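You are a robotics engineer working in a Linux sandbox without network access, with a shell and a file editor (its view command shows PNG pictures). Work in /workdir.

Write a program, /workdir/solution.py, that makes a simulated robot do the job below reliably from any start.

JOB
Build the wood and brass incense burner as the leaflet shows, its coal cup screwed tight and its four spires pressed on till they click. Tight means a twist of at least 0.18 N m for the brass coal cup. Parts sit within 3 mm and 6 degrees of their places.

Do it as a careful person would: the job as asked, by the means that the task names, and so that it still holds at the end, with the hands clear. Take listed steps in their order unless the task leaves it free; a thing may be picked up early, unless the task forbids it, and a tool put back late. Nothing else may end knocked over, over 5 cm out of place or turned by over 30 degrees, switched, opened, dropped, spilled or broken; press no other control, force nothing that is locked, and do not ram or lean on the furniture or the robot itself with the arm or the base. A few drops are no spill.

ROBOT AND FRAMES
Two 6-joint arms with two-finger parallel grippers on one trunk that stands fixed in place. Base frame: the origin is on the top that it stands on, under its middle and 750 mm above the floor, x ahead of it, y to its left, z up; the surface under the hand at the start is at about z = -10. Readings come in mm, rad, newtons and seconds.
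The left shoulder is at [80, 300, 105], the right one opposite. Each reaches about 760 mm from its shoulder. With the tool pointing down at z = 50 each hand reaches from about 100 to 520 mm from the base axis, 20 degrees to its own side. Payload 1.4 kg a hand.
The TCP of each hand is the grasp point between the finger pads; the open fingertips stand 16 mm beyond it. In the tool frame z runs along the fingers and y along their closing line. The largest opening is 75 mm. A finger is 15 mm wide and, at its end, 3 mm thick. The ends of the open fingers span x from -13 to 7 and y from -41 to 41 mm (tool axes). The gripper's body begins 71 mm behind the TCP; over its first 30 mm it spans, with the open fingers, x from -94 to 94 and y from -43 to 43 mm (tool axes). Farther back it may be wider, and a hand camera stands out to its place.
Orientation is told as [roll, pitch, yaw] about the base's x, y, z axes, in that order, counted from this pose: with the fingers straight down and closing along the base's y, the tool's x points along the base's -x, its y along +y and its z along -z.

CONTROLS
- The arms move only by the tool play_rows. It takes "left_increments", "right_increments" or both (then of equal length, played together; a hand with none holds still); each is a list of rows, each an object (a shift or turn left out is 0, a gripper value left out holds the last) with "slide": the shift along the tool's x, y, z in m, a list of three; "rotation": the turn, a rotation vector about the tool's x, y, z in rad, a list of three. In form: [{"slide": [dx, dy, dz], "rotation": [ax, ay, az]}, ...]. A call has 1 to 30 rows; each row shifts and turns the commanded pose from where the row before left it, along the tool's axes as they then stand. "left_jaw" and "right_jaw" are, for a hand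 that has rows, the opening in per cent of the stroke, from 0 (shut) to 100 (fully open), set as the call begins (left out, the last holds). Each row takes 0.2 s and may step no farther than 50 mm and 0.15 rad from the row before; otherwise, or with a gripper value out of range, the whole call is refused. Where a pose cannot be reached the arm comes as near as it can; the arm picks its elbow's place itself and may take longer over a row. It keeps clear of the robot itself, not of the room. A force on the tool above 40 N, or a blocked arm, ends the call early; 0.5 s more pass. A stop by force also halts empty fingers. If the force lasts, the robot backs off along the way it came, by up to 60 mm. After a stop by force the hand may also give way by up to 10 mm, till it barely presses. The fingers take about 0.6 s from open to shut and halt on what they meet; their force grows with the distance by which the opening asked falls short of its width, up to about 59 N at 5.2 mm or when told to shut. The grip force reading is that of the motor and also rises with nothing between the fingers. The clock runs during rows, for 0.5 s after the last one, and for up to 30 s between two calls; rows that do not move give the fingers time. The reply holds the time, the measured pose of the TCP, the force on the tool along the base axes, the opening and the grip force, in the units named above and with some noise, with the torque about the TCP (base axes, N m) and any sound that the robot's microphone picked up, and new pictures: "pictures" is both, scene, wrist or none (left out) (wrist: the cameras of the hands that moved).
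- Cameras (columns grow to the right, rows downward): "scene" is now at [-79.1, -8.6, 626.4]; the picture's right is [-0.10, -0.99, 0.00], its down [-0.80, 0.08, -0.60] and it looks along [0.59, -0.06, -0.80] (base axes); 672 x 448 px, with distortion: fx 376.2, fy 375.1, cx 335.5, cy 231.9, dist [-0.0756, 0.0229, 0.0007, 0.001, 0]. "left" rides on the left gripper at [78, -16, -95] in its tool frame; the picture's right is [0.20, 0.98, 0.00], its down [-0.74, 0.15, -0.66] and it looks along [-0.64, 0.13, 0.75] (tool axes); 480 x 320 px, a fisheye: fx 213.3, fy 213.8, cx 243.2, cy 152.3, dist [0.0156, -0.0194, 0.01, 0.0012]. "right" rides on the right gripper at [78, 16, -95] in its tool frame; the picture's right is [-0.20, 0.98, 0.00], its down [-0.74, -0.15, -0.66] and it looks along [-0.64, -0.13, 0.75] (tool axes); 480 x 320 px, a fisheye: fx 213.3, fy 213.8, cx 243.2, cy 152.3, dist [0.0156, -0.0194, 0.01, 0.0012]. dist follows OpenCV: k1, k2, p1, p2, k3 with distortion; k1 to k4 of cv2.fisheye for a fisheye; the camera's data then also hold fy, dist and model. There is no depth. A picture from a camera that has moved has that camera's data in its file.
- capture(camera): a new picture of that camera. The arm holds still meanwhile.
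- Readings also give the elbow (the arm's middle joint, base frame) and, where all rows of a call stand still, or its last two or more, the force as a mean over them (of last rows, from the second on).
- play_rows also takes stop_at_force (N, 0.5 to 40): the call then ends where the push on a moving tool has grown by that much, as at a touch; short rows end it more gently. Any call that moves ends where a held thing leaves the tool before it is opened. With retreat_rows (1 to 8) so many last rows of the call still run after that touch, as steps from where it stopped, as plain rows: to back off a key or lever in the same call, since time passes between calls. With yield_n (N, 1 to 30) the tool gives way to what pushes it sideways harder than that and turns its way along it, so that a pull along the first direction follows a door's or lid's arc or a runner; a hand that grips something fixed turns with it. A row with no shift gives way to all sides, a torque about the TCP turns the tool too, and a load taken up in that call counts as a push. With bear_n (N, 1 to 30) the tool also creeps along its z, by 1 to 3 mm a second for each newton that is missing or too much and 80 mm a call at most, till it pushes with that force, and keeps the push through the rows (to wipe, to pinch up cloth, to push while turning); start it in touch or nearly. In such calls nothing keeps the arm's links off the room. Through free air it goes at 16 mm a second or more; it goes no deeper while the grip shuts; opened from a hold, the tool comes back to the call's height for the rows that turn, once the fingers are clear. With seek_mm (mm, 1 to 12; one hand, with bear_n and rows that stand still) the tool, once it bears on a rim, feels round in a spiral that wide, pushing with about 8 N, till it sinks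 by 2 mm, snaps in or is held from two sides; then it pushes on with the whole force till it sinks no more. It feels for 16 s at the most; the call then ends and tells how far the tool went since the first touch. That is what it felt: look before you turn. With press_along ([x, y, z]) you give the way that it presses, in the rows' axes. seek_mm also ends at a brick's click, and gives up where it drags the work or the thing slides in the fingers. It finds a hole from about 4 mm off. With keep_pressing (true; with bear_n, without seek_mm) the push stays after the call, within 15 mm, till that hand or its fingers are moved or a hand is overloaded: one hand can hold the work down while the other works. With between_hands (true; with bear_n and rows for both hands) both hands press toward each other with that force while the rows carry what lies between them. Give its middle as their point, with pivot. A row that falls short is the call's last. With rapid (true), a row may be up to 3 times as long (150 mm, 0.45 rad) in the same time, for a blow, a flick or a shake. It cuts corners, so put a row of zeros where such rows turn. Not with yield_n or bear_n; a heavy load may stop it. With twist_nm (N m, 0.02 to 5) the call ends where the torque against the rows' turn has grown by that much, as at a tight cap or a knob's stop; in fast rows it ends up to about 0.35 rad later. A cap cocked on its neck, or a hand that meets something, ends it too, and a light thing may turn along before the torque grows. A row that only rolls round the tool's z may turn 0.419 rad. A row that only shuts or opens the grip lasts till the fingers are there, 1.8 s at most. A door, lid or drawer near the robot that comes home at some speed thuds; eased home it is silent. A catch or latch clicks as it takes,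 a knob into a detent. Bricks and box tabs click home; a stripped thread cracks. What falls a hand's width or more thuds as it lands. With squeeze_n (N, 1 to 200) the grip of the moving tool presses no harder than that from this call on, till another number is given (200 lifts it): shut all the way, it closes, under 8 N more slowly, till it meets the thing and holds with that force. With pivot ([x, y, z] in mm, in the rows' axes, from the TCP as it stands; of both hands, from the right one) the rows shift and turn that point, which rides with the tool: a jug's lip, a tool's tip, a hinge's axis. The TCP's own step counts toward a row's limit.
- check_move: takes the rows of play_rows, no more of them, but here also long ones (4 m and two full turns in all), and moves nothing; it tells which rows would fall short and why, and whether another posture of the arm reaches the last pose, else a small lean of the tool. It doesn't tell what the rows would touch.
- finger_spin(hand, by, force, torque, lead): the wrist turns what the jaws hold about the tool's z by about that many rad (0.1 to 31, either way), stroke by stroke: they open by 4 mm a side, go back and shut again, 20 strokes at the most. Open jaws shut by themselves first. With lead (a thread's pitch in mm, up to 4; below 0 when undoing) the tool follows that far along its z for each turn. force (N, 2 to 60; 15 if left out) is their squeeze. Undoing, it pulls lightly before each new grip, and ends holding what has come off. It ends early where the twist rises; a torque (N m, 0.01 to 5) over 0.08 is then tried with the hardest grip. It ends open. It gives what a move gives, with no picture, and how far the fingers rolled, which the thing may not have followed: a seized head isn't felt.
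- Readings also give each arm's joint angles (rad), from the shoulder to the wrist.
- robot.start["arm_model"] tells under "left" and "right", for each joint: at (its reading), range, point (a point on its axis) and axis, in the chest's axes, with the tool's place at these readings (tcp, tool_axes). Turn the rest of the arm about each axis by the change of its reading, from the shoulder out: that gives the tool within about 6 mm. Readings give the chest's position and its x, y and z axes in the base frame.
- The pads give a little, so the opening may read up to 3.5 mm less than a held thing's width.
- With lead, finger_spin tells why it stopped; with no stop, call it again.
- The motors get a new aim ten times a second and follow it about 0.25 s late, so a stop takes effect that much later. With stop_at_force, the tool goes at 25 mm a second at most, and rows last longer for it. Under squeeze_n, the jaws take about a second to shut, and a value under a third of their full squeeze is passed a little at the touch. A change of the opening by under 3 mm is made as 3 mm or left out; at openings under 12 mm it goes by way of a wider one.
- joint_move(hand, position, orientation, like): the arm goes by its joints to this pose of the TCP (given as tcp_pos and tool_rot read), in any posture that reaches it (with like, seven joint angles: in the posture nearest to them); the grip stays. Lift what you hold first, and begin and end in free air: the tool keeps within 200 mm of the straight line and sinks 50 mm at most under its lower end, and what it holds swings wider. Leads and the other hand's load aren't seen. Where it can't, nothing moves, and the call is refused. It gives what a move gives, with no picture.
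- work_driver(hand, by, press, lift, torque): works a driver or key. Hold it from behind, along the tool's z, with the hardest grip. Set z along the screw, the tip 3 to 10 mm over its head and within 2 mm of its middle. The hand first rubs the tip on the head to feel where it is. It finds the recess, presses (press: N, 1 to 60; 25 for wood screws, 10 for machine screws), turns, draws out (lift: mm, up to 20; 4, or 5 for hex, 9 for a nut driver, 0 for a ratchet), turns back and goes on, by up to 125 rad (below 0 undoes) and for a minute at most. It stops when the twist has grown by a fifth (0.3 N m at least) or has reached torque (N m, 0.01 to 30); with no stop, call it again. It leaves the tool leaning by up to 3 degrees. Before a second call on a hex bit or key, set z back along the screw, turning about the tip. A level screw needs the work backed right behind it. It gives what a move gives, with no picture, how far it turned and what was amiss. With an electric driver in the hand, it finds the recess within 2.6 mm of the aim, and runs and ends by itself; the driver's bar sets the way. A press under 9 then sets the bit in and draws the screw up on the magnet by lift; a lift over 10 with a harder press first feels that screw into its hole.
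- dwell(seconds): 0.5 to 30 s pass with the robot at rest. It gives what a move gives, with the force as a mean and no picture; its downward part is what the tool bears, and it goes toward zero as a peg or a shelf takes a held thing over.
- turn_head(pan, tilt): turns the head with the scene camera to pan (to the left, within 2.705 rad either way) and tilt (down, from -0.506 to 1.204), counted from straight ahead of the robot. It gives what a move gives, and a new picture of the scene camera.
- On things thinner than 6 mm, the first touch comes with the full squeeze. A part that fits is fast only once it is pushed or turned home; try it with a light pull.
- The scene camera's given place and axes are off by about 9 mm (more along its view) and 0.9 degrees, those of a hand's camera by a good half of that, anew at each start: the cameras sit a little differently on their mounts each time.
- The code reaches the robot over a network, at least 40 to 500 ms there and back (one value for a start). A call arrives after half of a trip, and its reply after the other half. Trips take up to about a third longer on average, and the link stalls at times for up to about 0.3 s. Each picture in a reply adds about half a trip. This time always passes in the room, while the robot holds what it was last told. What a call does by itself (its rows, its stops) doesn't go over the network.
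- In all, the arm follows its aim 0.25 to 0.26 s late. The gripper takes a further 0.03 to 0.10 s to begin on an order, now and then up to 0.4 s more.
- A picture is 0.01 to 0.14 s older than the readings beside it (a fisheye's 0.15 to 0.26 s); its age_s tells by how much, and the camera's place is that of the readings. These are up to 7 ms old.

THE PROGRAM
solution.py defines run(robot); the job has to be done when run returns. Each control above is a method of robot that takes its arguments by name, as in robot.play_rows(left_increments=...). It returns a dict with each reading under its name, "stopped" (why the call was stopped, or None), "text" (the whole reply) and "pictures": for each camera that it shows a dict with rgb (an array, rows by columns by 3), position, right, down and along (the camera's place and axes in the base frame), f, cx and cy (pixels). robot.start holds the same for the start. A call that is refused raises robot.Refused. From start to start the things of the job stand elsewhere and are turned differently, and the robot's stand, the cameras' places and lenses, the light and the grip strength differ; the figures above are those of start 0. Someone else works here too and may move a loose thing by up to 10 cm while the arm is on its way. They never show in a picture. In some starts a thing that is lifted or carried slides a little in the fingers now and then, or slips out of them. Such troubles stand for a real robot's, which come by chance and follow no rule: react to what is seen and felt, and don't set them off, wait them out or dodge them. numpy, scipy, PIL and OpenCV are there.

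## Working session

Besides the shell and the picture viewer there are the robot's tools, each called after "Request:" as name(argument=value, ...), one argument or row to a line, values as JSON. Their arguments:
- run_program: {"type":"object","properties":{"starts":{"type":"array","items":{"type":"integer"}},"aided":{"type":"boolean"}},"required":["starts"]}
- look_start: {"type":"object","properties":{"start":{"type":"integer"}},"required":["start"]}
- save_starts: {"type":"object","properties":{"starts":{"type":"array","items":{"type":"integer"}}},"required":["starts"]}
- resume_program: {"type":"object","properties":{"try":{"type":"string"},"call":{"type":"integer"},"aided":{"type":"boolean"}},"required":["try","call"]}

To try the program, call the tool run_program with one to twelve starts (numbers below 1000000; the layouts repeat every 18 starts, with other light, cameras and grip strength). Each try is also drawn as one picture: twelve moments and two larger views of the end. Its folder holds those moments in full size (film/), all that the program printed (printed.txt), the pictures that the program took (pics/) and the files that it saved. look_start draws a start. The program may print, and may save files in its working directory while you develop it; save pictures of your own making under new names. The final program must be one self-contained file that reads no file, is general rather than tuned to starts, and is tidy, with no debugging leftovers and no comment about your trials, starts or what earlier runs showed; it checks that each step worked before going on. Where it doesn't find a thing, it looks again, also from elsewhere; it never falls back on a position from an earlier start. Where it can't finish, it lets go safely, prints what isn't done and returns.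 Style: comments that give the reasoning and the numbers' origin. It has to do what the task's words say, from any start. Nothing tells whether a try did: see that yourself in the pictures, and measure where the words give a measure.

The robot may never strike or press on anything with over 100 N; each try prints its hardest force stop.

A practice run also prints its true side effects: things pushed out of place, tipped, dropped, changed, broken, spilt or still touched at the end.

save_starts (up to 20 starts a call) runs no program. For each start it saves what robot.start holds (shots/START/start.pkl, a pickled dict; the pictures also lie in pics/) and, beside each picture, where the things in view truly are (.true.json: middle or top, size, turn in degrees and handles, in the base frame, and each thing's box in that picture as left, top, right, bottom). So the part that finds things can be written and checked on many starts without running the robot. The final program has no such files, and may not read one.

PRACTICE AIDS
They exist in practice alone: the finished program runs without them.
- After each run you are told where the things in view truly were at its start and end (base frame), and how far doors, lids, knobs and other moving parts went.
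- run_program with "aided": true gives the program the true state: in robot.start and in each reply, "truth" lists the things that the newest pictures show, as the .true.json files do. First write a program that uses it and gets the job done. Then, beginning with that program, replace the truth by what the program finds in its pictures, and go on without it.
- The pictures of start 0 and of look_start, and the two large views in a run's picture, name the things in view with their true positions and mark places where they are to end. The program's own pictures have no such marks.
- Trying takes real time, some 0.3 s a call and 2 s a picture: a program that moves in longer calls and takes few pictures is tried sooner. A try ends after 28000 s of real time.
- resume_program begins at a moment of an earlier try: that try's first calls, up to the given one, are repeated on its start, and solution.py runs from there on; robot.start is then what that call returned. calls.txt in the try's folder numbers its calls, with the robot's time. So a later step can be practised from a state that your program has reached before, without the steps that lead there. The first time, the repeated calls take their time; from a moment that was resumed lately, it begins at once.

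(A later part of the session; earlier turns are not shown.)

View /workdir/v/a.png

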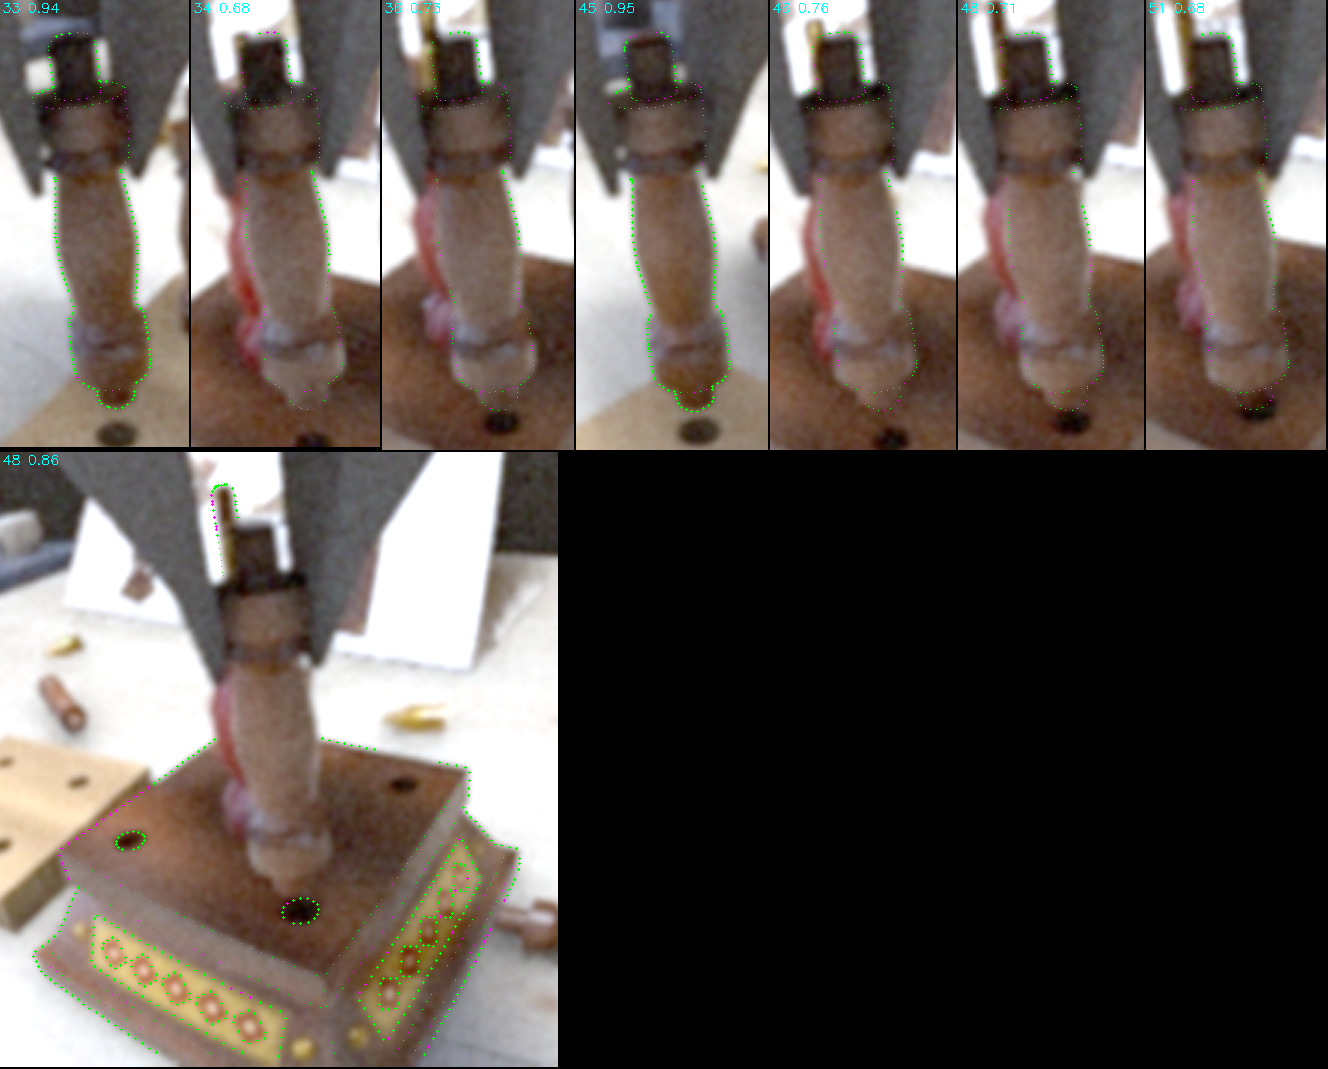

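```bash
cd /workdir && wc -l src/*.py dev/*.py dev/*.sh && cat dev/mk.sh && cat src/e_arm.py src/f_belief.py
```

```text
   122 src/a_geometry.py
   199 src/b_shapes.py
   133 src/c_parts.py
   249 src/d_vision.py
   154 src/e_arm.py
   197 src/f_belief.py
   109 src/g_hand.py
   222 src/h_world.py
   154 src/i_search.py
   158 src/j_plan.py
   107 src/k_survey.py
   330 src/l_job.py
    52 dev/cal.py
    12 dev/cal_cup.py
    22 dev/cal_dome.py
    24 dev/cal_fing.py
    55 dev/cal_fing2.py
    41 dev/cal_foot.py
    23 dev/cal_head.py
    49 dev/cal_parts.py
    14 dev/cm.py
    24 dev/colstat.py
    12 dev/drift.py
    16 dev/e1.py
    29 dev/e2.py
    48 dev/e3.py
    42 dev/e4.py
    48 dev/e5.py
    26 dev/e6.py
    52 dev/e7.py
     6 dev/ed.py
    29 dev/err.py
    63 dev/fitlib.py
    15 dev/j.py
     6 dev/k.py
    11 dev/lagl.py
    67 dev/lib0.py
    22 dev/link0.py
     2 dev/m1.py
    18 dev/m2.py
     2 dev/m3.py
    14 dev/m4.py
     4 dev/m5.py
    15 dev/mont.py
     8 dev/off.py
     7 dev/ov.py
    14 dev/park.py
    14 dev/plot.py
     7 dev/rc.py
     6 dev/replay.py
    17 dev/show.py
    14 dev/st.py
    23 dev/stick.py
    52 dev/tdet.py
    18 dev/tmc.py
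    14 dev/top.py
    50 dev/tplan.py
    11 dev/tq.py
    17 dev/tr.py
   128 dev/wrap.py
     6 dev/x1.py
    18 dev/x2.py
    15 dev/x3.py
    17 dev/x4.py
     3 dev/lg.sh
     2 dev/mk.sh
     3 dev/rs.sh
    18 dev/sm.sh
     1 dev/tp.sh
  3480 total
#!/bin/bash
cd /workdir; cat src/*.py dev/wrap.py $1 > solution.py; python3 -m py_compile solution.py
# --------------------------------------------------------------------------------------
# The arms: their kinematics, and the calls that move them.
# --------------------------------------------------------------------------------------

# From robot.start["arm_model"]: each joint's axis, its angle at zero, and the next link.
JOINTS = [(Z, 0, (20, 0, 0)), (Y, 0, (0, 0, 264)), (Y, -np.pi / 2, (245, 0, 60)),
          (Y, -np.pi / 2, (0, 0, -74)), (X, 0, (0, 0, 0)), (Z, 0, (-44, 0, -166.3))]
# The joints' ranges. The elbow is straight at 0.24, where the arm would lose its way.
LOWEST = np.array([-2.58, -1.535, 0.42, -1.535, -1.535, -2.059])
HIGHEST = np.array([2.58, 2.059, 3.054, 1.535, 1.535, 2.059])
# N mm for each radian that a joint is held off its command, as pressing on the table shows.
STIFFNESS = np.array([78, 78, 78, 10, 10, 10]) * 1e3
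ROW_UNITS = np.repeat([1000, 1], 3)


def room(postures):
    """How far postures are from the nearest end of a joint."""
    return np.minimum(postures - LOWEST, HIGHEST - postures).min(-1)


class Mishap(Exception):
    """A step did not go as it should, and has to be taken up anew."""


class Failure(Exception):
    """The job cannot be finished."""


class Arm:
    """One arm in the terms of its motors' readings."""

    def __init__(self, link, name, side):
        self.link, self.name, self.side = link, name, side
        self.base = np.array([60.0, 300.0 * side, 105.0])
        self.hear(link.reply)
        self.command = self.read  # rows add up on the commanded pose, which no reading tells
        self.adrift = True  # so it is only roughly known at first, and after a stop

    def hear(self, reply):
        axes = Rotation.from_euler('xyz', reply[self.name + '_tool_rot']).as_matrix() @ DOWN
        self.read = pose(reply[self.name + '_tcp_pos'], axes)
        self.load = np.r_[reply[self.name + '_wrist_force'],
                          1e3 * np.array(reply[self.name + '_wrist_torque'])]
        self.opening = reply[self.name + '_grip_width']

    def chain(self, angles):
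        """The poses of the six links, each at its joint, and of the tool."""
        angles = np.asarray(angles, float)
        place, axes, frames = self.base, np.eye(3), []
        for number, (axis, zero, link) in enumerate(JOINTS):
            axes = axes @ turn(axis, angles[..., number] + zero)
            frames.append(pose(place, axes))
            place = place + axes @ np.array(link, float)
        return frames + [pose(place, axes @ DOWN)]

    def solve(self, tool):
        """The joint angles, elbow up. Out of reach, the elbow comes out straight."""
        axes = tool[..., :3, :3] @ DOWN
        wrist = tool[..., :3, 3] - axes @ np.array(JOINTS[5][2]) - self.base
        first = bearing(wrist)
        rest = turn(Z, -first) @ axes
        pitch = np.arctan2(rest[..., 0, 2], rest[..., 2, 2])
        out = norm(wrist[..., :2]) - JOINTS[0][2][0] - JOINTS[3][2][2] * np.sin(pitch)
        high = wrist[..., 2] - JOINTS[3][2][2] * np.cos(pitch)
        upper, fore = norm(JOINTS[1][2]), norm(JOINTS[2][2])
        bend = np.arccos(np.clip((out ** 2 + high ** 2 - upper ** 2 - fore ** 2)
                                 / (2 * upper * fore), -1, 1))
        shoulder = np.arctan2(out, high) - np.arctan2(fore * np.sin(bend),
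                                                      upper + fore * np.cos(bend))
        elbow = bend + np.arcsin(JOINTS[2][2][2] / fore)
        return np.stack([first, shoulder, elbow, pitch + np.pi - shoulder - elbow,
                         -np.arcsin(np.clip(rest[..., 1, 2], -1, 1)),
                         np.arctan2(rest[..., 1, 0], rest[..., 1, 1])], -1)

    def jacobian(self, angles):
        """The tool's shift and turn along the base axes (rows) for each joint (columns)."""
        *links, tool = self.chain(angles)
        axes = np.array([link[:3, joint[0]] for link, joint in zip(links, JOINTS)])
        return np.c_[np.cross(axes, tool[:3, 3] - np.array(links)[:, :3, 3]), axes].T

    def lag(self):
        return self.solve(self.command) - self.solve(self.read)

    def give(self, point=(0, 0, 0), angles=None):
        """The joints' lag (rows) for each force and torque that a point of the tool exerts."""
        angles = self.solve(self.read) if angles is None else angles
        shift = adjoint(pose(-self.chain(angles)[-1][:3, :3] @ point))
        return (shift @ self.jacobian(angles) / STIFFNESS).T

    def recall(self):
        """After a call that ended early, the load tells where the command has been left."""
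        self.command = self.chain(self.solve(self.read) - self.give() @ self.load)[-1]
        self.adrift = True

    def anchor(self):
        """In free air, a joint_move to the commanded pose makes sure of it again. That control
        falls short near the joints' ends."""
        if room(self.solve(self.command)) > 0.15:
            angles = Rotation.from_matrix(self.command[:3, :3] @ DOWN).as_euler('xyz')
            with contextlib.suppress(Mishap):
                self.link.call('joint_move', hand=self.name, position=self.command[:3, 3].tolist(),
                               orientation=angles.tolist(),
                               like=self.link.reply[self.name + '_joint angles'])
                self.adrift = False

    def play(self, poses=(), opening=None, still=0, **options):
        """Command these poses, one a row. Returns why the arm stopped short, or None."""
        poses = [*poses] + [self.command, *poses][-1:] * still
        if opening is not None:
            options[self.name + '_jaw'] = float(np.clip(opening / 0.75, 0, 100))
        for first in range(0, len(poses), 30):
            rows = options[self.name + '_increments'] = []
            command = self.command
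            for aim in poses[first:first + 30]:
                # The robot takes four decimals; the next row makes up for the rounding.
                step = (motion(command, aim) / ROW_UNITS).round(4)
                rows.append({'slide': step[:3].tolist(), 'rotation': step[3:].tolist()})
                command = nudged(command, step * ROW_UNITS)
            reply = self.link.call('play_rows', **options)
            self.command = command
            trouble = reply['stopped'] or next(
                (reply[key] for key in reply if 'out of reach' in key), None)
            if trouble:
                self.recall()
                if 'now the measured one' in trouble:
                    self.command, self.adrift = self.read, False
                return str(trouble)
        return None

    def move(self, poses=(), **options):
        trouble = self.play(poses, **options)
        if trouble:
            raise Mishap(f'the {self.name} arm stopped: {trouble}')

    def line(self, end, step=25, angle=0.1):
        """Poses along a straight way from the commanded pose, at most a step apart."""
        way = motion(self.command, end)
        count = int(max(norm(way[:3]) / step, norm(way[3:]) / angle)) + 1
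        return [between(self.command, end, (i + 1) / count) for i in range(count)]

    def sweep(self, postures, step=40, angle=0.13):
        """Poses through joint postures, easing off at each so that the soft arm does not swing."""
        poses, start = [], self.solve(self.command)
        for end in postures:
            for count in itertools.count(1):
                shares = (1 - np.cos(np.linspace(0, np.pi, count + 1))) / 2
                way = self.chain(start + shares[:, None] * (end - start))[-1]
                steps = inverse(way[:-1]) @ way[1:]
                if norm(steps[:, :3, 3]).max() < step and norm(rotvec(steps[:, :3, :3])).max() < angle:
                    break
            poses, start = poses + list(way[1:]), end
        return poses


# --------------------------------------------------------------------------------------
# What is where. Arms and cameras are off by far more than the fits allow, so one Kalman
# filter estimates their errors together with the poses of all things.
# --------------------------------------------------------------------------------------

def variances(shifts, degrees):
    """The covariance of a small motion, from its standard deviations."""
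    return np.diag(np.r_[np.ones(3) * shifts, np.ones(3) * degrees * DEG] ** 2)


def restated(spread, frame):
    """The covariance of a pose's small motion, restated for that of its parent."""
    return adjoint(frame) @ spread @ adjoint(frame).T


class Belief:
    """The joint covariance of the errors of all frames."""

    def __init__(self):
        self.frames, self.cov = [], np.zeros((0, 0))

    def add(self, frame, spread):
        self.frames.append(frame)
        self.cov = np.pad(self.cov, (0, len(spread)))
        frame.slot = slice(len(self.cov) - len(spread), len(self.cov))
        self.cov[frame.slot, frame.slot] = spread

    def slopes(self, a, b):
        """The small motion of frame b, as seen from a, that each error gives."""
        return adjoint(inverse(b.pose)) @ (b.slopes() - a.slopes())

    def spread(self, a, b):
        slopes = self.slopes(a, b)
        return slopes @ self.cov @ slopes.T

    def chain(self, a, b):
        """The frames whose errors change the pose of b as seen from a."""
        slopes = self.slopes(a, b)
        return {frame for frame in self.frames if abs(slopes[:, frame.slot]).max() > 1e-6}

    def slack(self, frames):
        """What mishaps to these frames would add to the covariance."""
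        return block_diag(*[frame.slack * (frame in frames) for frame in self.frames])

    def learn(self, a, b, found, after, noise):
        """Take in a fit of b's pose seen from a, which narrowed spread + noise down to after."""
        illusion = np.zeros(6)  # the share of the surprise that is put down to the fit itself
        for _ in range(3):  # the slopes change a little as the frames move
            slopes = self.slopes(a, b)
            before = slopes @ self.cov @ slopes.T + noise
            gain = self.cov @ slopes.T @ inverse(before)
            surprise = motion(nudged(a.sees(b), illusion), found)
            illusion += noise @ inverse(before) @ surprise
            for frame in self.frames:
                frame.correct(gain[frame.slot] @ surprise)
        self.cov -= gain @ (before - after) @ gain.T
        self.cov = (self.cov + self.cov.T) / 2

    def tie(self, a, b, misses):
        """Take in that misses(b's pose seen from a), in standard deviations, are about zero."""
        values = np.array([misses(nudged(a.sees(b), step)) for step in 1e-5 * np.eye(7, 6)])
        slopes = (values[:6] - values[6]).T / 1e-5 @ self.slopes(a, b)
        gain = self.cov @ slopes.T @ inverse(slopes @ self.cov @ slopes.T + np.eye(len(slopes)))
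        for frame in self.frames:
            frame.correct(-gain[frame.slot] @ values[6])
        self.cov -= gain @ slopes @ self.cov


class Frame:
    """An uncertain pose that rides on its parent, if it has one.

    Its slack is the covariance of a mishap that may have moved it unnoticed."""

    def __init__(self, belief, parent, local, spread):
        self.belief, self.parent, self.local, self.slack = belief, parent, local, 0 * spread
        belief.add(self, spread)

    @property
    def pose(self):
        return self.parent.pose @ self.local if self.parent else self.local

    def rides_on(self, other):
        return self is other or bool(self.parent) and self.parent.rides_on(other)

    def sees(self, other):
        return inverse(self.pose) @ other.pose

    def own_slopes(self):
        return adjoint(self.pose)

    def slopes(self):
        """Its small motion about the base's origin for each error of the belief."""
        slopes = self.parent.slopes() if self.parent else np.zeros((6, len(self.belief.cov)))
        slopes[:, self.slot] = self.own_slopes()
        return slopes

    def correct(self, error):
        self.local = nudged(self.local, error)

    def loosen(self, spread):
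        self.belief.cov[self.slot, self.slot] += spread

    def put(self, parent, local, spread):
        """Forget where it was."""
        self.parent, self.local = parent, local
        self.belief.cov[self.slot] = self.belief.cov[:, self.slot] = 0
        self.loosen(spread)

    def attach(self, parent):
        """From now on it rides on another frame, with all the doubt that lies between them."""
        change = np.eye(len(self.belief.cov))
        change[self.slot] = self.belief.slopes(parent, self)
        self.belief.cov = change @ self.belief.cov @ change.T
        self.parent, self.local = parent, parent.sees(self)


class Linkage(Frame):
    """An arm's end on its stand. Each joint is off its reading by a fixed offset, by a sag
    that grows with the lever of the hand's weight, and by play that changes as it moves."""

    OFFSET = np.array([1.5, 1.5, 1.5, 2.5, 2.5, 2.5]) * DEG
    SAG = np.array([0.01, 0.6, 0.6, 1.0, 1.0, 0.01]) * DEG  # for 300 mm of lever
    PLAY = np.array([0.12, 0.12, 0.12, 0.22, 0.22, 0.22]) * DEG

    def __init__(self, belief, arm):
        self.arm, self.errors = arm, np.zeros((3, 6))
        self.angles = arm.solve(arm.read)
        stand = Frame(belief, None, pose(arm.base), variances(4, [1, 1, 0.01]))
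        spread = np.diag(np.r_[self.OFFSET, self.SAG, self.PLAY] ** 2)
        super().__init__(belief, stand, shifted(arm.read, -arm.base), spread)
        self.slack = np.diag(np.r_[2 * self.PLAY, np.zeros(6), 2 * self.PLAY] ** 2)

    def levers(self, angles):
        *links, tool = self.arm.chain(angles)
        weight = apply(tool, [-44, 0, -120])  # the gripper's motor
        return np.stack([np.cross(link[..., :3, joint[0]], weight - link[..., :3, 3])[..., 2]
                         for link, joint in zip(links, JOINTS)], -1) / 300

    def bend(self, angles):
        """What the joints truly stand at, beyond these readings."""
        offset, sag, play = self.errors
        return offset + sag * self.levers(angles) + play

    def own_slopes(self):
        joints = (adjoint(self.parent.pose @ pose(self.local[:3, 3]))
                  @ self.arm.jacobian(self.angles + self.bend(self.angles)))
        return np.hstack([joints, joints * self.levers(self.angles), joints])

    def correct(self, error):
        self.errors += error.reshape(3, 6)
        self.local = shifted(self.arm.chain(self.angles + self.bend(self.angles))[-1], -self.arm.base)

    def follow(self):
        """Take in the arm's new reading. The farther it went, the less is known of its play."""
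        angles = self.arm.solve(self.arm.read)
        kept = np.exp(-norm(angles - self.angles) / 0.25)
        self.angles, cov = angles, self.belief.cov
        play = slice(self.slot.stop - 6, self.slot.stop)
        cov[play] *= kept
        cov[:, play] *= kept
        cov[play, play] += np.diag((1 - kept ** 2) * self.PLAY ** 2)
        self.errors[2] *= kept
        self.correct(np.zeros(18))


class Thing(Frame):
    """A thing of some kind. It has no parent as long as its place is not known."""

    def __init__(self, belief, kind):
        super().__init__(belief, None, pose(), variances(1, 1))
        self.kind, self.fitted = kind, False

    @property
    def known(self):
        return self.parent.known if isinstance(self.parent, Thing) else bool(self.parent)

    @property
    def middle(self):
        return apply(self.pose, self.kind.body.middle)

    def level(self, shift, degrees, unevenness=0.01):
        """The covariance of its sliding and turning on a level face."""
        return restated(variances([shift, shift, unevenness], [unevenness, unevenness, degrees]),
                        inverse(self.pose) @ pose(self.middle))

    def lose(self):
        """Its place is no longer known. The last one is kept, to begin the search with."""
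        self.parent, self.local = None, self.pose

    def restate(self, change):
        """Take it to lie another way round, with the same doubts about its place."""
        slopes = np.eye(len(self.belief.cov))
        slopes[self.slot, self.slot] = adjoint(inverse(change))
        self.belief.cov = slopes @ self.belief.cov @ slopes.T
        self.local, self.slack = self.local @ change, restated(self.slack, inverse(change))
```

```bash
cd /workdir && cat src/g_hand.py src/l_job.py
```

```text
# --------------------------------------------------------------------------------------
# The hands, in true poses.
# --------------------------------------------------------------------------------------

# Balls that cover an arm, from its pictures: the link (6 is the tool), the place, the radius.
ARM_BALLS = ([(1, (0, 0, z), 48) for z in (130, 175, 220, 264)]
             + [(2, (x, 0, 60), 44) for x in (50, 100, 150, 200, 245)]
             + [(3, (0, 0, -74), 42), (3, (55, 0, -65), 44), (6, (-44, 0, -125), 40)]
             + [(6, (x, y, -82), 22) for x in (-78, -55, -33, -10) for y in (-27, 0, 27)])
PARKED = np.array([0, -0.7, 1.8, 0.4, 0, 0])  # reared up, out of the scene camera's view


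@functools.lru_cache(None)
def finger_balls(opening):
    """Rows of x, y, z and radius for balls that fill both fingers."""
    sections, balls = np.array(FINGER_SECTIONS)[::-1], []
    for z in (14, 8, 1, -7, -17, -29, -43, -59):
        rear, front, inner, outer = (np.interp(z, sections[:, 0], column) for column in sections.T[1:])
        radius = (outer - inner) / 2 + 0.5
        count = int((front - rear) / max(2 * radius, 6)) + 1
        balls += [(x, side * (opening + inner + outer) / 2, z, radius) for side in (1, -1)
                  for x in np.linspace(rear + radius, front - radius, count)]
    return np.array(balls)


class Hand(Arm):
    """An arm with its gripper and its camera, moved by where they are believed to be."""

    def __init__(self, link, belief, name, side):
        super().__init__(link, name, side)
        self.linkage = Linkage(belief, self)
        self.tool = Frame(belief, self.linkage, pose(), variances(2, 0.7))
        mount = inverse(self.read) @ View(link.reply['pictures'][name]).given
        self.camera = Frame(belief, self.tool, mount, variances([3.5, 3.5, 7], 0.4))
        root = np.array([0, 0, -95])  # where the camera's bracket leaves the gripper
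        self.cover = ARM_BALLS + [(6, root + share * (mount[:3, 3] - root), radius)
                                  for share, radius in ((0.3, 14), (0.6, 14), (1, 26))]
        self.held = None

    def parked(self):
        return norm(self.solve(self.command) - PARKED) < 0.15

    def holds(self, thing):
        """Whether the opening suits a thing; the pads give by up to 3.5 mm."""
        return -5 < self.opening - thing.kind.span(thing.sees(self.tool)) < 3

    def posture(self, tools):
        """The joint readings that put the tool at these true poses."""
        ends = inverse(self.linkage.parent.pose) @ tools @ inverse(self.tool.local)
        angles = self.solve(shifted(ends, self.base))
        return angles - self.linkage.bend(angles)

    def balls(self, postures, opening=None, skin=None):
        """Middles and radii of balls that cover the arm, and if asked its fingers and load."""
        stand = self.linkage.parent.pose @ pose(-self.base)
        links = [stand @ link for link in self.chain(postures + self.linkage.bend(postures))]
        links[6] = links[6] @ self.tool.local
        middles = [apply(links[link], [place]) for link, place, _ in self.cover]
        radii = [radius for *_, radius in self.cover]
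        if opening is not None:
            middles.append(apply(links[6], finger_balls(round(opening))[:, :3]))
            radii += list(finger_balls(round(opening))[:, 3])
        if skin is not None:
            middles.append(apply(links[6], skin))
            radii += [3] * len(skin)
        return np.concatenate(middles, -2), np.array(radii)

    def nudge(self, tool, step=8, **options):
        """Move the command by as much as the tool is off a pose."""
        angles = self.solve(self.command) + self.posture(tool) - self.solve(self.read)
        angles = np.clip(angles, LOWEST - 0.1 * np.eye(6)[2], HIGHEST)
        self.move(self.line(self.chain(angles)[-1], step), **options)

    def burden(self):
        """The joints' lag under the weight of the held thing."""
        if not self.held:
            return 0
        kind = self.held.kind
        return self.give(apply(self.held.local, kind.body.middle))[:, Z] * kind.weight

    def push(self):
        """The force and torque that the held thing's lower end exerts, or else the fingertips.

        The joints' lag tells this better than the force reading. Friction blurs it by 0.3
        degrees and the command by 0.7 mm, so the likeliest push is taken, not the exact one."""
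        give = self.give(self.held.local[:3, 3] if self.held else 8 * UP)
        likely = np.diag([4.0, 4, 15, 100, 100, 300]) ** 2
        blur = inverse(self.jacobian(self.solve(self.read)))[:, :3] * (3 if self.adrift else 0.7)
        spread = give @ likely @ give.T + blur @ blur.T + np.eye(6) * (0.3 * DEG) ** 2
        return likely @ give.T @ inverse(spread) @ (self.lag() - self.burden())

    def reach(self, tool, point=(0, 0, 8), within=0.6):
        """Bring a point of the tool to its place, though the joints stick and slip."""
        for _ in range(8):
            if norm((apply(tool, point) - apply(self.tool.pose, point)) * [1, 1, 0.6]) < within:
                break
            self.nudge(tool)
            if norm(self.push()[:3]) > 7:
                raise Mishap(f'the {self.name} hand met something on its way')

    def exert(self, tool, point, force):
        """Take a pose in which a point of the tool presses down with a force.

        A command that merely went deeper would make the soft wrist push sideways too."""
        angles = self.posture(tool)
        angles = np.clip(angles - force * self.give(point, angles)[:, Z], LOWEST, HIGHEST)
        self.move(self.line(self.chain(angles)[-1], 5, 0.13))


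# --------------------------------------------------------------------------------------
# The job.
# --------------------------------------------------------------------------------------

# Where a part is tried in turn, in mm along and across the camera's view, if it does not go
# in. The fits forgive 1.5 mm or more, and distance is what a picture tells least well.
PECKS = [(0, 0), (0, 0), (2, 0), (-2, 0), (0, 2), (0, -2), (4, 0), (-4, 0)]


class Job(Survey):

    def take(self, way):
        """Close a hand on a thing in the way that was planned, looking as it comes nearer."""
        hand, thing = way.hand, way.thing
        if norm(way.end[:3, 3] - thing.pose[:3, 3]) > 1:
            thing.restate(thing.kind.reversal)
        hold = inverse(thing.pose) @ way.tool
        self.travel(hand, hand.posture(backed(way.tool, 50)), 75)
        for distance in (20, 0, None):
            if thing not in self.look(hand, self.around(thing.middle, 110)):
                self.miss(thing)
            tool = thing.pose @ hold
            if (np.isinf(takings(self, hand, thing, hold, tool[None], 0)[0])
                    or norm(motion(way.tool, tool)[3:]) > 35 * DEG):
                raise Mishap(f'the {thing.kind.name} needs another grip')
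            if distance is not None:
                hand.nudge(backed(tool, distance), opening=wide(thing.kind, hold), still=1)
        hand.reach(tool, within=1.2)
        self.grasp(hand, thing)

    def miss(self, thing):
        """A close look has not shown a thing. From afar, cup and dome may have been mixed up."""
        if thing.kind is CUP and thing.parent is self.table:
            self.all(DOME)[0].lose()
        thing.lose()
        raise Mishap(f'the {thing.kind.name} is not where it was')

    def grasp(self, hand, thing):
        kind = thing.kind
        hand.move(opening=0, still=7, squeeze_n=200)
        if not hand.holds(thing):
            raise Mishap(f'the fingers closed to {hand.opening} mm on the {kind.name}')
        thing.attach(hand.tool)
        hand.held = thing
        # Closing pushes a thing a little; later it may slide or swivel between the pads.
        pads = inverse(thing.local) @ pose(8 * UP)
        thing.loosen(restated(variances([0.4, 2, 0.4], [2, 0.8, 2]), pads))
        thing.slack = restated(variances([4, 0.4, 4], [1.5, 10, 1.5]), pads)
        if kind is not HEAD:  # the pads bring a round thing's axis midway between them
            self.belief.tie(hand.tool, thing, lambda held: np.array(
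                [apply(held, UP * kind.hold)[1] / 0.3, held[1, 2] / (0.7 * DEG)]))

    def lift(self, hand, goal):
        """Raise the held thing straight up, till it is off any peg of its goal."""
        places = (goal.base.sees(hand.held) - goal.seats)[:, :3, 3]
        rise = max([goal.travel + 12 - z for *aside, z in places if norm(aside) < 12], default=25)
        for left in np.arange(rise, 0, -30):
            hand.nudge(shifted(hand.tool.pose, min(left, 30) * UP), step=5, still=1)
        self.check_hold(hand)

    def check_hold(self, hand, others=()):
        """Look at the held thing, and at others with it. Returns those seen."""
        thing = hand.held
        if not hand.holds(thing):
            raise Mishap(f'the {thing.kind.name} has slipped')
        thing.loosen(thing.slack / 400)
        return self.look(hand, [*others, thing])

    def place(self, hand, goal):
        """Carry the held thing to its best seat and let it down into it. Returns that seat."""
        thing, base = hand.held, goal.base
        costs = puttings(self, hand, thing, inverse(thing.local), goal, 0)
        if np.isinf(costs.min()):
            raise Mishap(f'the {thing.kind.name} cannot reach its place as it is held')
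        seat = goal.seats[costs.argmin()]
        others = [other for other in self.around((base.pose @ seat)[:3, 3], 90) if other is not thing]

        def tool(aim, height):
            return base.pose @ shifted(aim, height * UP) @ inverse(thing.local)

        def height():
            return (base.sees(thing) - seat)[2, 3]

        self.travel(hand, hand.posture(tool(seat, goal.travel + 15)))
        # The scene camera adds the distances that the hand's camera cannot tell well.
        seen = self.check_hold(hand, others) + self.look(None, others + [thing])
        foot, = self.all(FOOT)
        if base is not self.table and not any(other.rides_on(foot) for other in seen):
            self.miss(foot)
        hand.reach(tool(seat, goal.travel + 8), thing.local[:3, 3], 1.5)
        self.check_hold(hand, others)
        # A thing is in once it is nearer to its seat than to the lowest rim that could stop it.
        rim, rims = goal.travel, [goal.travel] + [TENON] * (thing.kind is HEAD)
        sunk = (min(rim, TENON) + THREAD * (thing.kind is CUP)) / 2 + 0.5
        for along, across in PECKS:
            if rim < goal.travel:  # the head is on the rod, and only its turn can be wrong
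                aim = spun(seat, (along + across / 2) * 1.5 * DEG)
            else:
                view = seat[:3, 3] - base.sees(hand.camera)[:3, 3]
                aim = shifted(seat, turn(Z, bearing(view)) @ [along, across, 0])
            hand.reach(tool(aim, rim + 3), thing.local[:3, 3])
            self.lower(hand, goal, aim)
            if height() > sunk - 2:
                self.check_hold(hand, others)
            if height() < sunk or base is self.table:
                return seat
            # That it stands on a rim tells its height, and so its distance from the camera.
            rim = min(rims, key=lambda level: abs(level - height()))
            if abs(rim - height()) < 5:
                self.belief.tie(base, thing, lambda held: ((held - seat)[2:3, 3] - rim) / 0.6)
            hand.exert(shifted(hand.tool.pose, 3 * UP), thing.local[:3, 3], 0)
        raise Mishap(f'the {thing.kind.name} does not go into its place')

    def lower(self, hand, goal, aim):
        """Let the held thing down till it bears with 3 N, too little to move or tip anything."""
        thing = hand.held
        for _ in range(40):
            *aside, height = (goal.base.sees(thing) - aim)[:3, 3]
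            if -hand.push()[Z] > 3 or height < -6:
                break
            guided = height < goal.travel - 3  # once it is in, its hole knows best where it belongs
            step = np.clip(height - 4 - TENON * (thing.kind is HEAD), 3, 15) if guided else 2.5
            place = [*np.multiply(aside, 0.6 * guided), height - step]
            hand.nudge(goal.base.pose @ shifted(aim, place) @ inverse(thing.local), step / 3 + 0.3)

    def release(self, hand, parent):
        """Leave the held thing on what it now stands on. Tells whether it is then seen there."""
        thing, hand.held = hand.held, None
        thing.attach(parent)
        thing.loosen(variances(1, 1.5))
        thing.slack = variances(4, 6) + thing.level(10, 8) * (parent is self.table)
        return self.let_go(hand, thing)

    def let_go(self, hand, thing):
        """Ease off, open the fingers and draw back. Tells whether the thing is then seen."""
        hand.exert(hand.tool.pose, 8 * UP, 0.5)
        hand.move(opening=wide(thing.kind, thing.sees(hand.tool)), still=3)
        hand.nudge(backed(hand.tool.pose, 45), still=1)
        near = self.around(thing.middle, 90)
        return thing in self.look(hand, near) or thing in self.look(None, near)

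    def screw(self, hand, cup, hold):
        """Turn the cup down its thread, stroke by stroke, till it is tight."""
        head, foot, seat = cup.parent, cup.parent.parent, cup.local
        point, angle, twist = inverse(hold)[:3, 3], 0, 0
        height = np.clip(apply(cup.sees(hand.tool), point)[2], 0, THREAD)

        def tool(angles):
            return spun(head.pose @ seat, angles) @ pose(max(height, 0) * UP) @ hold

        # A stroke goes as far as the arm can well go round the cup, half a turn at most.
        angles = np.arange(-18, 19) * 10 * DEG
        costs = awkwardness(self, hand, [tool(angles), shifted(tool(angles), 8 * UP)], cup, caution=0)
        runs = ndimage.label((costs < max(2.5, costs[18] + 1)) | (angles == 0))[0]
        low, high = angles[runs == runs[18]][[0, -1]]
        high = min(high, low + np.pi)
        for _ in range(int((THREAD / PITCH + 3) * 2 * np.pi / max(high - low, 0.5))):
            hand.move(opening=0, still=5, squeeze_n=30)
            while angle > low + 5 * DEG:
                step = min((6 if twist > 150 else 22) * DEG, angle - low)
                angle, height = angle - step, height - PITCH * step / (2 * np.pi)
                # Each newton of push keeps the foot from spinning against 23 N mm.
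                hand.exert(tool(angle), point, max(8, twist / 12))
                twist = max(hand.load[5], 0.7 * twist)  # single readings dip
                if twist > 360:  # friction alone reads up to 120 N mm, and 180 are asked
                    hand.exert(tool(angle + 15 * DEG), point, 8)  # let the wound-up arm relax
                    if height > 1.5:
                        raise Mishap('the coal cup jams before it is down')
                    return
            hand.exert(tool(angle), point, 0)
            hand.move(opening=75, still=1)
            back = np.linspace(angle, high, int((high - angle) / 0.13) + 2)
            hand.move(hand.chain(hand.posture(tool(back)))[-1], still=1)
            foot.loosen(foot.level(1, 1.5))  # the burner creeps a little with each stroke
            self.look(hand, [head, foot])
            angle = high
            hand.reach(tool(angle), point, 1.5)
        raise Mishap('the coal cup does not come tight')

    def press(self, hand, spire, hold):
        """Press the spire down its pin, harder and harder, till it clicks."""
        tool, point = spire.pose @ hold, inverse(hold)[:3, 3]
        for force in range(4, 35, 3):  # push fits take up to about 25 N
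            hand.exert(tool, point, force)
            if self.clicked():
                return hand.exert(tool, point, 2)
        raise Mishap('the spire does not click')

    def clicked(self):
        return 'snap' in self.heard or 'click' in self.heard

    def fasten(self, hand, head, seat):
        """Screw or press on the held thing. It is let go whatever happens, for a pull on it
        might lift the whole burner."""
        thing, hand.held, foot = hand.held, None, head.parent
        hold = thing.sees(hand.tool)
        self.seat(thing, head, spun(seat, bearing((inverse(seat) @ head.sees(thing))[:3, 0])))
        try:
            (self.screw if thing.kind is CUP else self.press)(hand, thing, hold)
            thing.fitted = True
        finally:
            thing.fitted |= thing.kind is SPIRE and self.clicked()
            foot.loosen(foot.level(2, 2.5) if thing.kind is CUP else foot.level(0.5, 0.5))
            self.let_go(hand, thing)

    def pin_for(self, spire, head, pins):
        """Where a spire that stands loosely on a pin is to be pressed on. Upright, it can reach
        any pin, so it leaves its own to the lying ones if they could hardly reach another."""
        pins = sorted(pins, key=lambda pin: norm((head.sees(spire) - pin)[:3, 3]))
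        lying = [other for other in self.all(SPIRE) if other.parent is self.table]
        spire.parent = None  # it is out of the way by then
        gains = [min([8] + [direct_way(self, other, Goal(SPIRE, head, [pin])).cost
                            for other in lying]) for pin in pins]
        spire.parent = head
        costs = [direct_way(self, spire, Goal(SPIRE, head, [pin])).cost for pin in pins]
        return pins[np.argmax(gains - 0.3 * np.array(costs) + 1.5 * np.eye(len(pins))[0])]

    def advance(self, kind):
        """Make the next move with the parts of one kind: into a seat, or else to a better spot."""
        (base,), seats = self.all(SEATS[kind][0]), SEATS[kind][1]
        left = [thing for thing in self.all(kind) if not thing.fitted]
        hand = next((hand for hand in self.hands if hand.held), None)
        left = [hand.held] if hand else [thing for thing in left if thing.parent is base][:1] or left
        seats = self.vacant(left[0], base, seats)
        if kind is PILLAR:  # the far sockets first, while nothing stands before them
            seats = [max(seats, key=lambda seat: norm((base.pose @ seat)[:2, 3]))]
        elif kind is SPIRE and left[0].parent is base:
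            seats = [self.pin_for(left[0], base, seats)]
        goal = Goal(kind, base, seats)
        if not hand:
            self.heard = ''
            if kind in (CUP, SPIRE) and self.sits(left[0], base, seats[0], THREAD + 2):
                way = direct_way(self, left[0], goal)
                if not way.hand:
                    raise Mishap(f'no hand can reach the {kind.name}')
                self.take(way)
                return self.fasten(way.hand, base, seats[0])
            way = plan(self, left, goal)
            self.take(way)
            hand = way.hand
            self.lift(hand, goal)
            goal = way.goal
        elif self.setbacks % 2 == 0:  # this grip has failed twice, so it is changed
            goal = self.refuge(hand) or goal
        thing, seat = hand.held, self.place(hand, goal)
        upright = lean(hand.tool.pose) > 120 * DEG  # a level wrist is too soft to press with
        if goal.base is base and (kind is CUP or kind is SPIRE and (upright or self.clicked())):
            return self.fasten(hand, base, seat)
        if not self.release(hand, goal.base):
            self.miss(thing)
        if goal.base is base and kind is not SPIRE:
            if not self.sits(thing, base, seat, 2):
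                raise Mishap(f'the {kind.name} does not sit right')
            thing.fitted = True

    def sits(self, thing, base, seat, height):
        """Whether a thing is in a seat, with some margin to the 3 mm and 6 degrees allowed."""
        off = inverse(seat) @ base.sees(thing)
        return (thing.parent is base and norm(off[:2, 3]) < 2.5 and off[2, 3] < height
                and lean(off) < 4.5 * DEG)

    def refuge(self, hand):
        """A goal on the table that the held thing can reach, if there is one."""
        thing = hand.held
        spots = list(free_spots(self, thing))
        if spots:
            goal = Goal(thing.kind, self.table, spots)
            if np.isfinite(puttings(self, hand, thing, inverse(thing.local), goal).min()):
                return goal
        return None

    def disengage(self):
        """After a mishap, get the hands free of whatever they are at."""
        for hand in self.hands:
            thing = hand.held
            if thing and hand.holds(thing):
                kind, seats = SEATS[thing.kind]
                self.lift(hand, Goal(thing.kind, self.all(kind)[0], seats))
            elif not hand.parked():
                if thing:
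                    thing.lose()
                hand.held = None
                hand.play(opening=hand.opening + 18, still=5)  # what has fallen comes to rest
                if self.clearance(hand, hand.linkage.angles, hand.opening) < 15:
                    hand.nudge(backed(hand.tool.pose, 40), still=1)

    def build(self):
        self.take_stock()
        for kind in SEATS:
            parts = self.all(kind)
            for _ in range(8 + 5 * len(parts)):  # moves, with room for detours and setbacks
                done = sum(thing.fitted for thing in parts)
                try:
                    for thing in self.stock:  # the later parts too, so as not to run into them
                        if thing.kind in SEATS or thing.kind is FOOT:
                            self.find(thing)
                    self.advance(kind)
                except Mishap as mishap:
                    print(f'Taking it up anew: {mishap}.')
                    self.setbacks += 1
                    with contextlib.suppress(Mishap):
                        self.disengage()
                if sum(thing.fitted for thing in parts) > done:
                    self.setbacks = 0
                if all(thing.fitted for thing in parts):
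                    break
            else:
                raise Failure(f'the {kind.name} cannot be fitted')

    def withdraw(self):
        """Set down what is still held, and take the hands away."""
        for hand in self.hands:
            with contextlib.suppress(Mishap):
                goal = hand.held and self.refuge(hand)
                if goal:
                    self.place(hand, goal)
                    self.release(hand, self.table)
            with contextlib.suppress(Mishap):
                self.park(hand)


def run(robot):
    job = Job(robot)
    try:
        job.build()
        print('The incense burner is built.')
    except Failure as failure:
        left = [thing.kind.name for kind in SEATS for thing in job.all(kind) if not thing.fitted]
        print(f'Giving up: {failure}. Not fitted: {", ".join(left)}.')
    job.withdraw()
```

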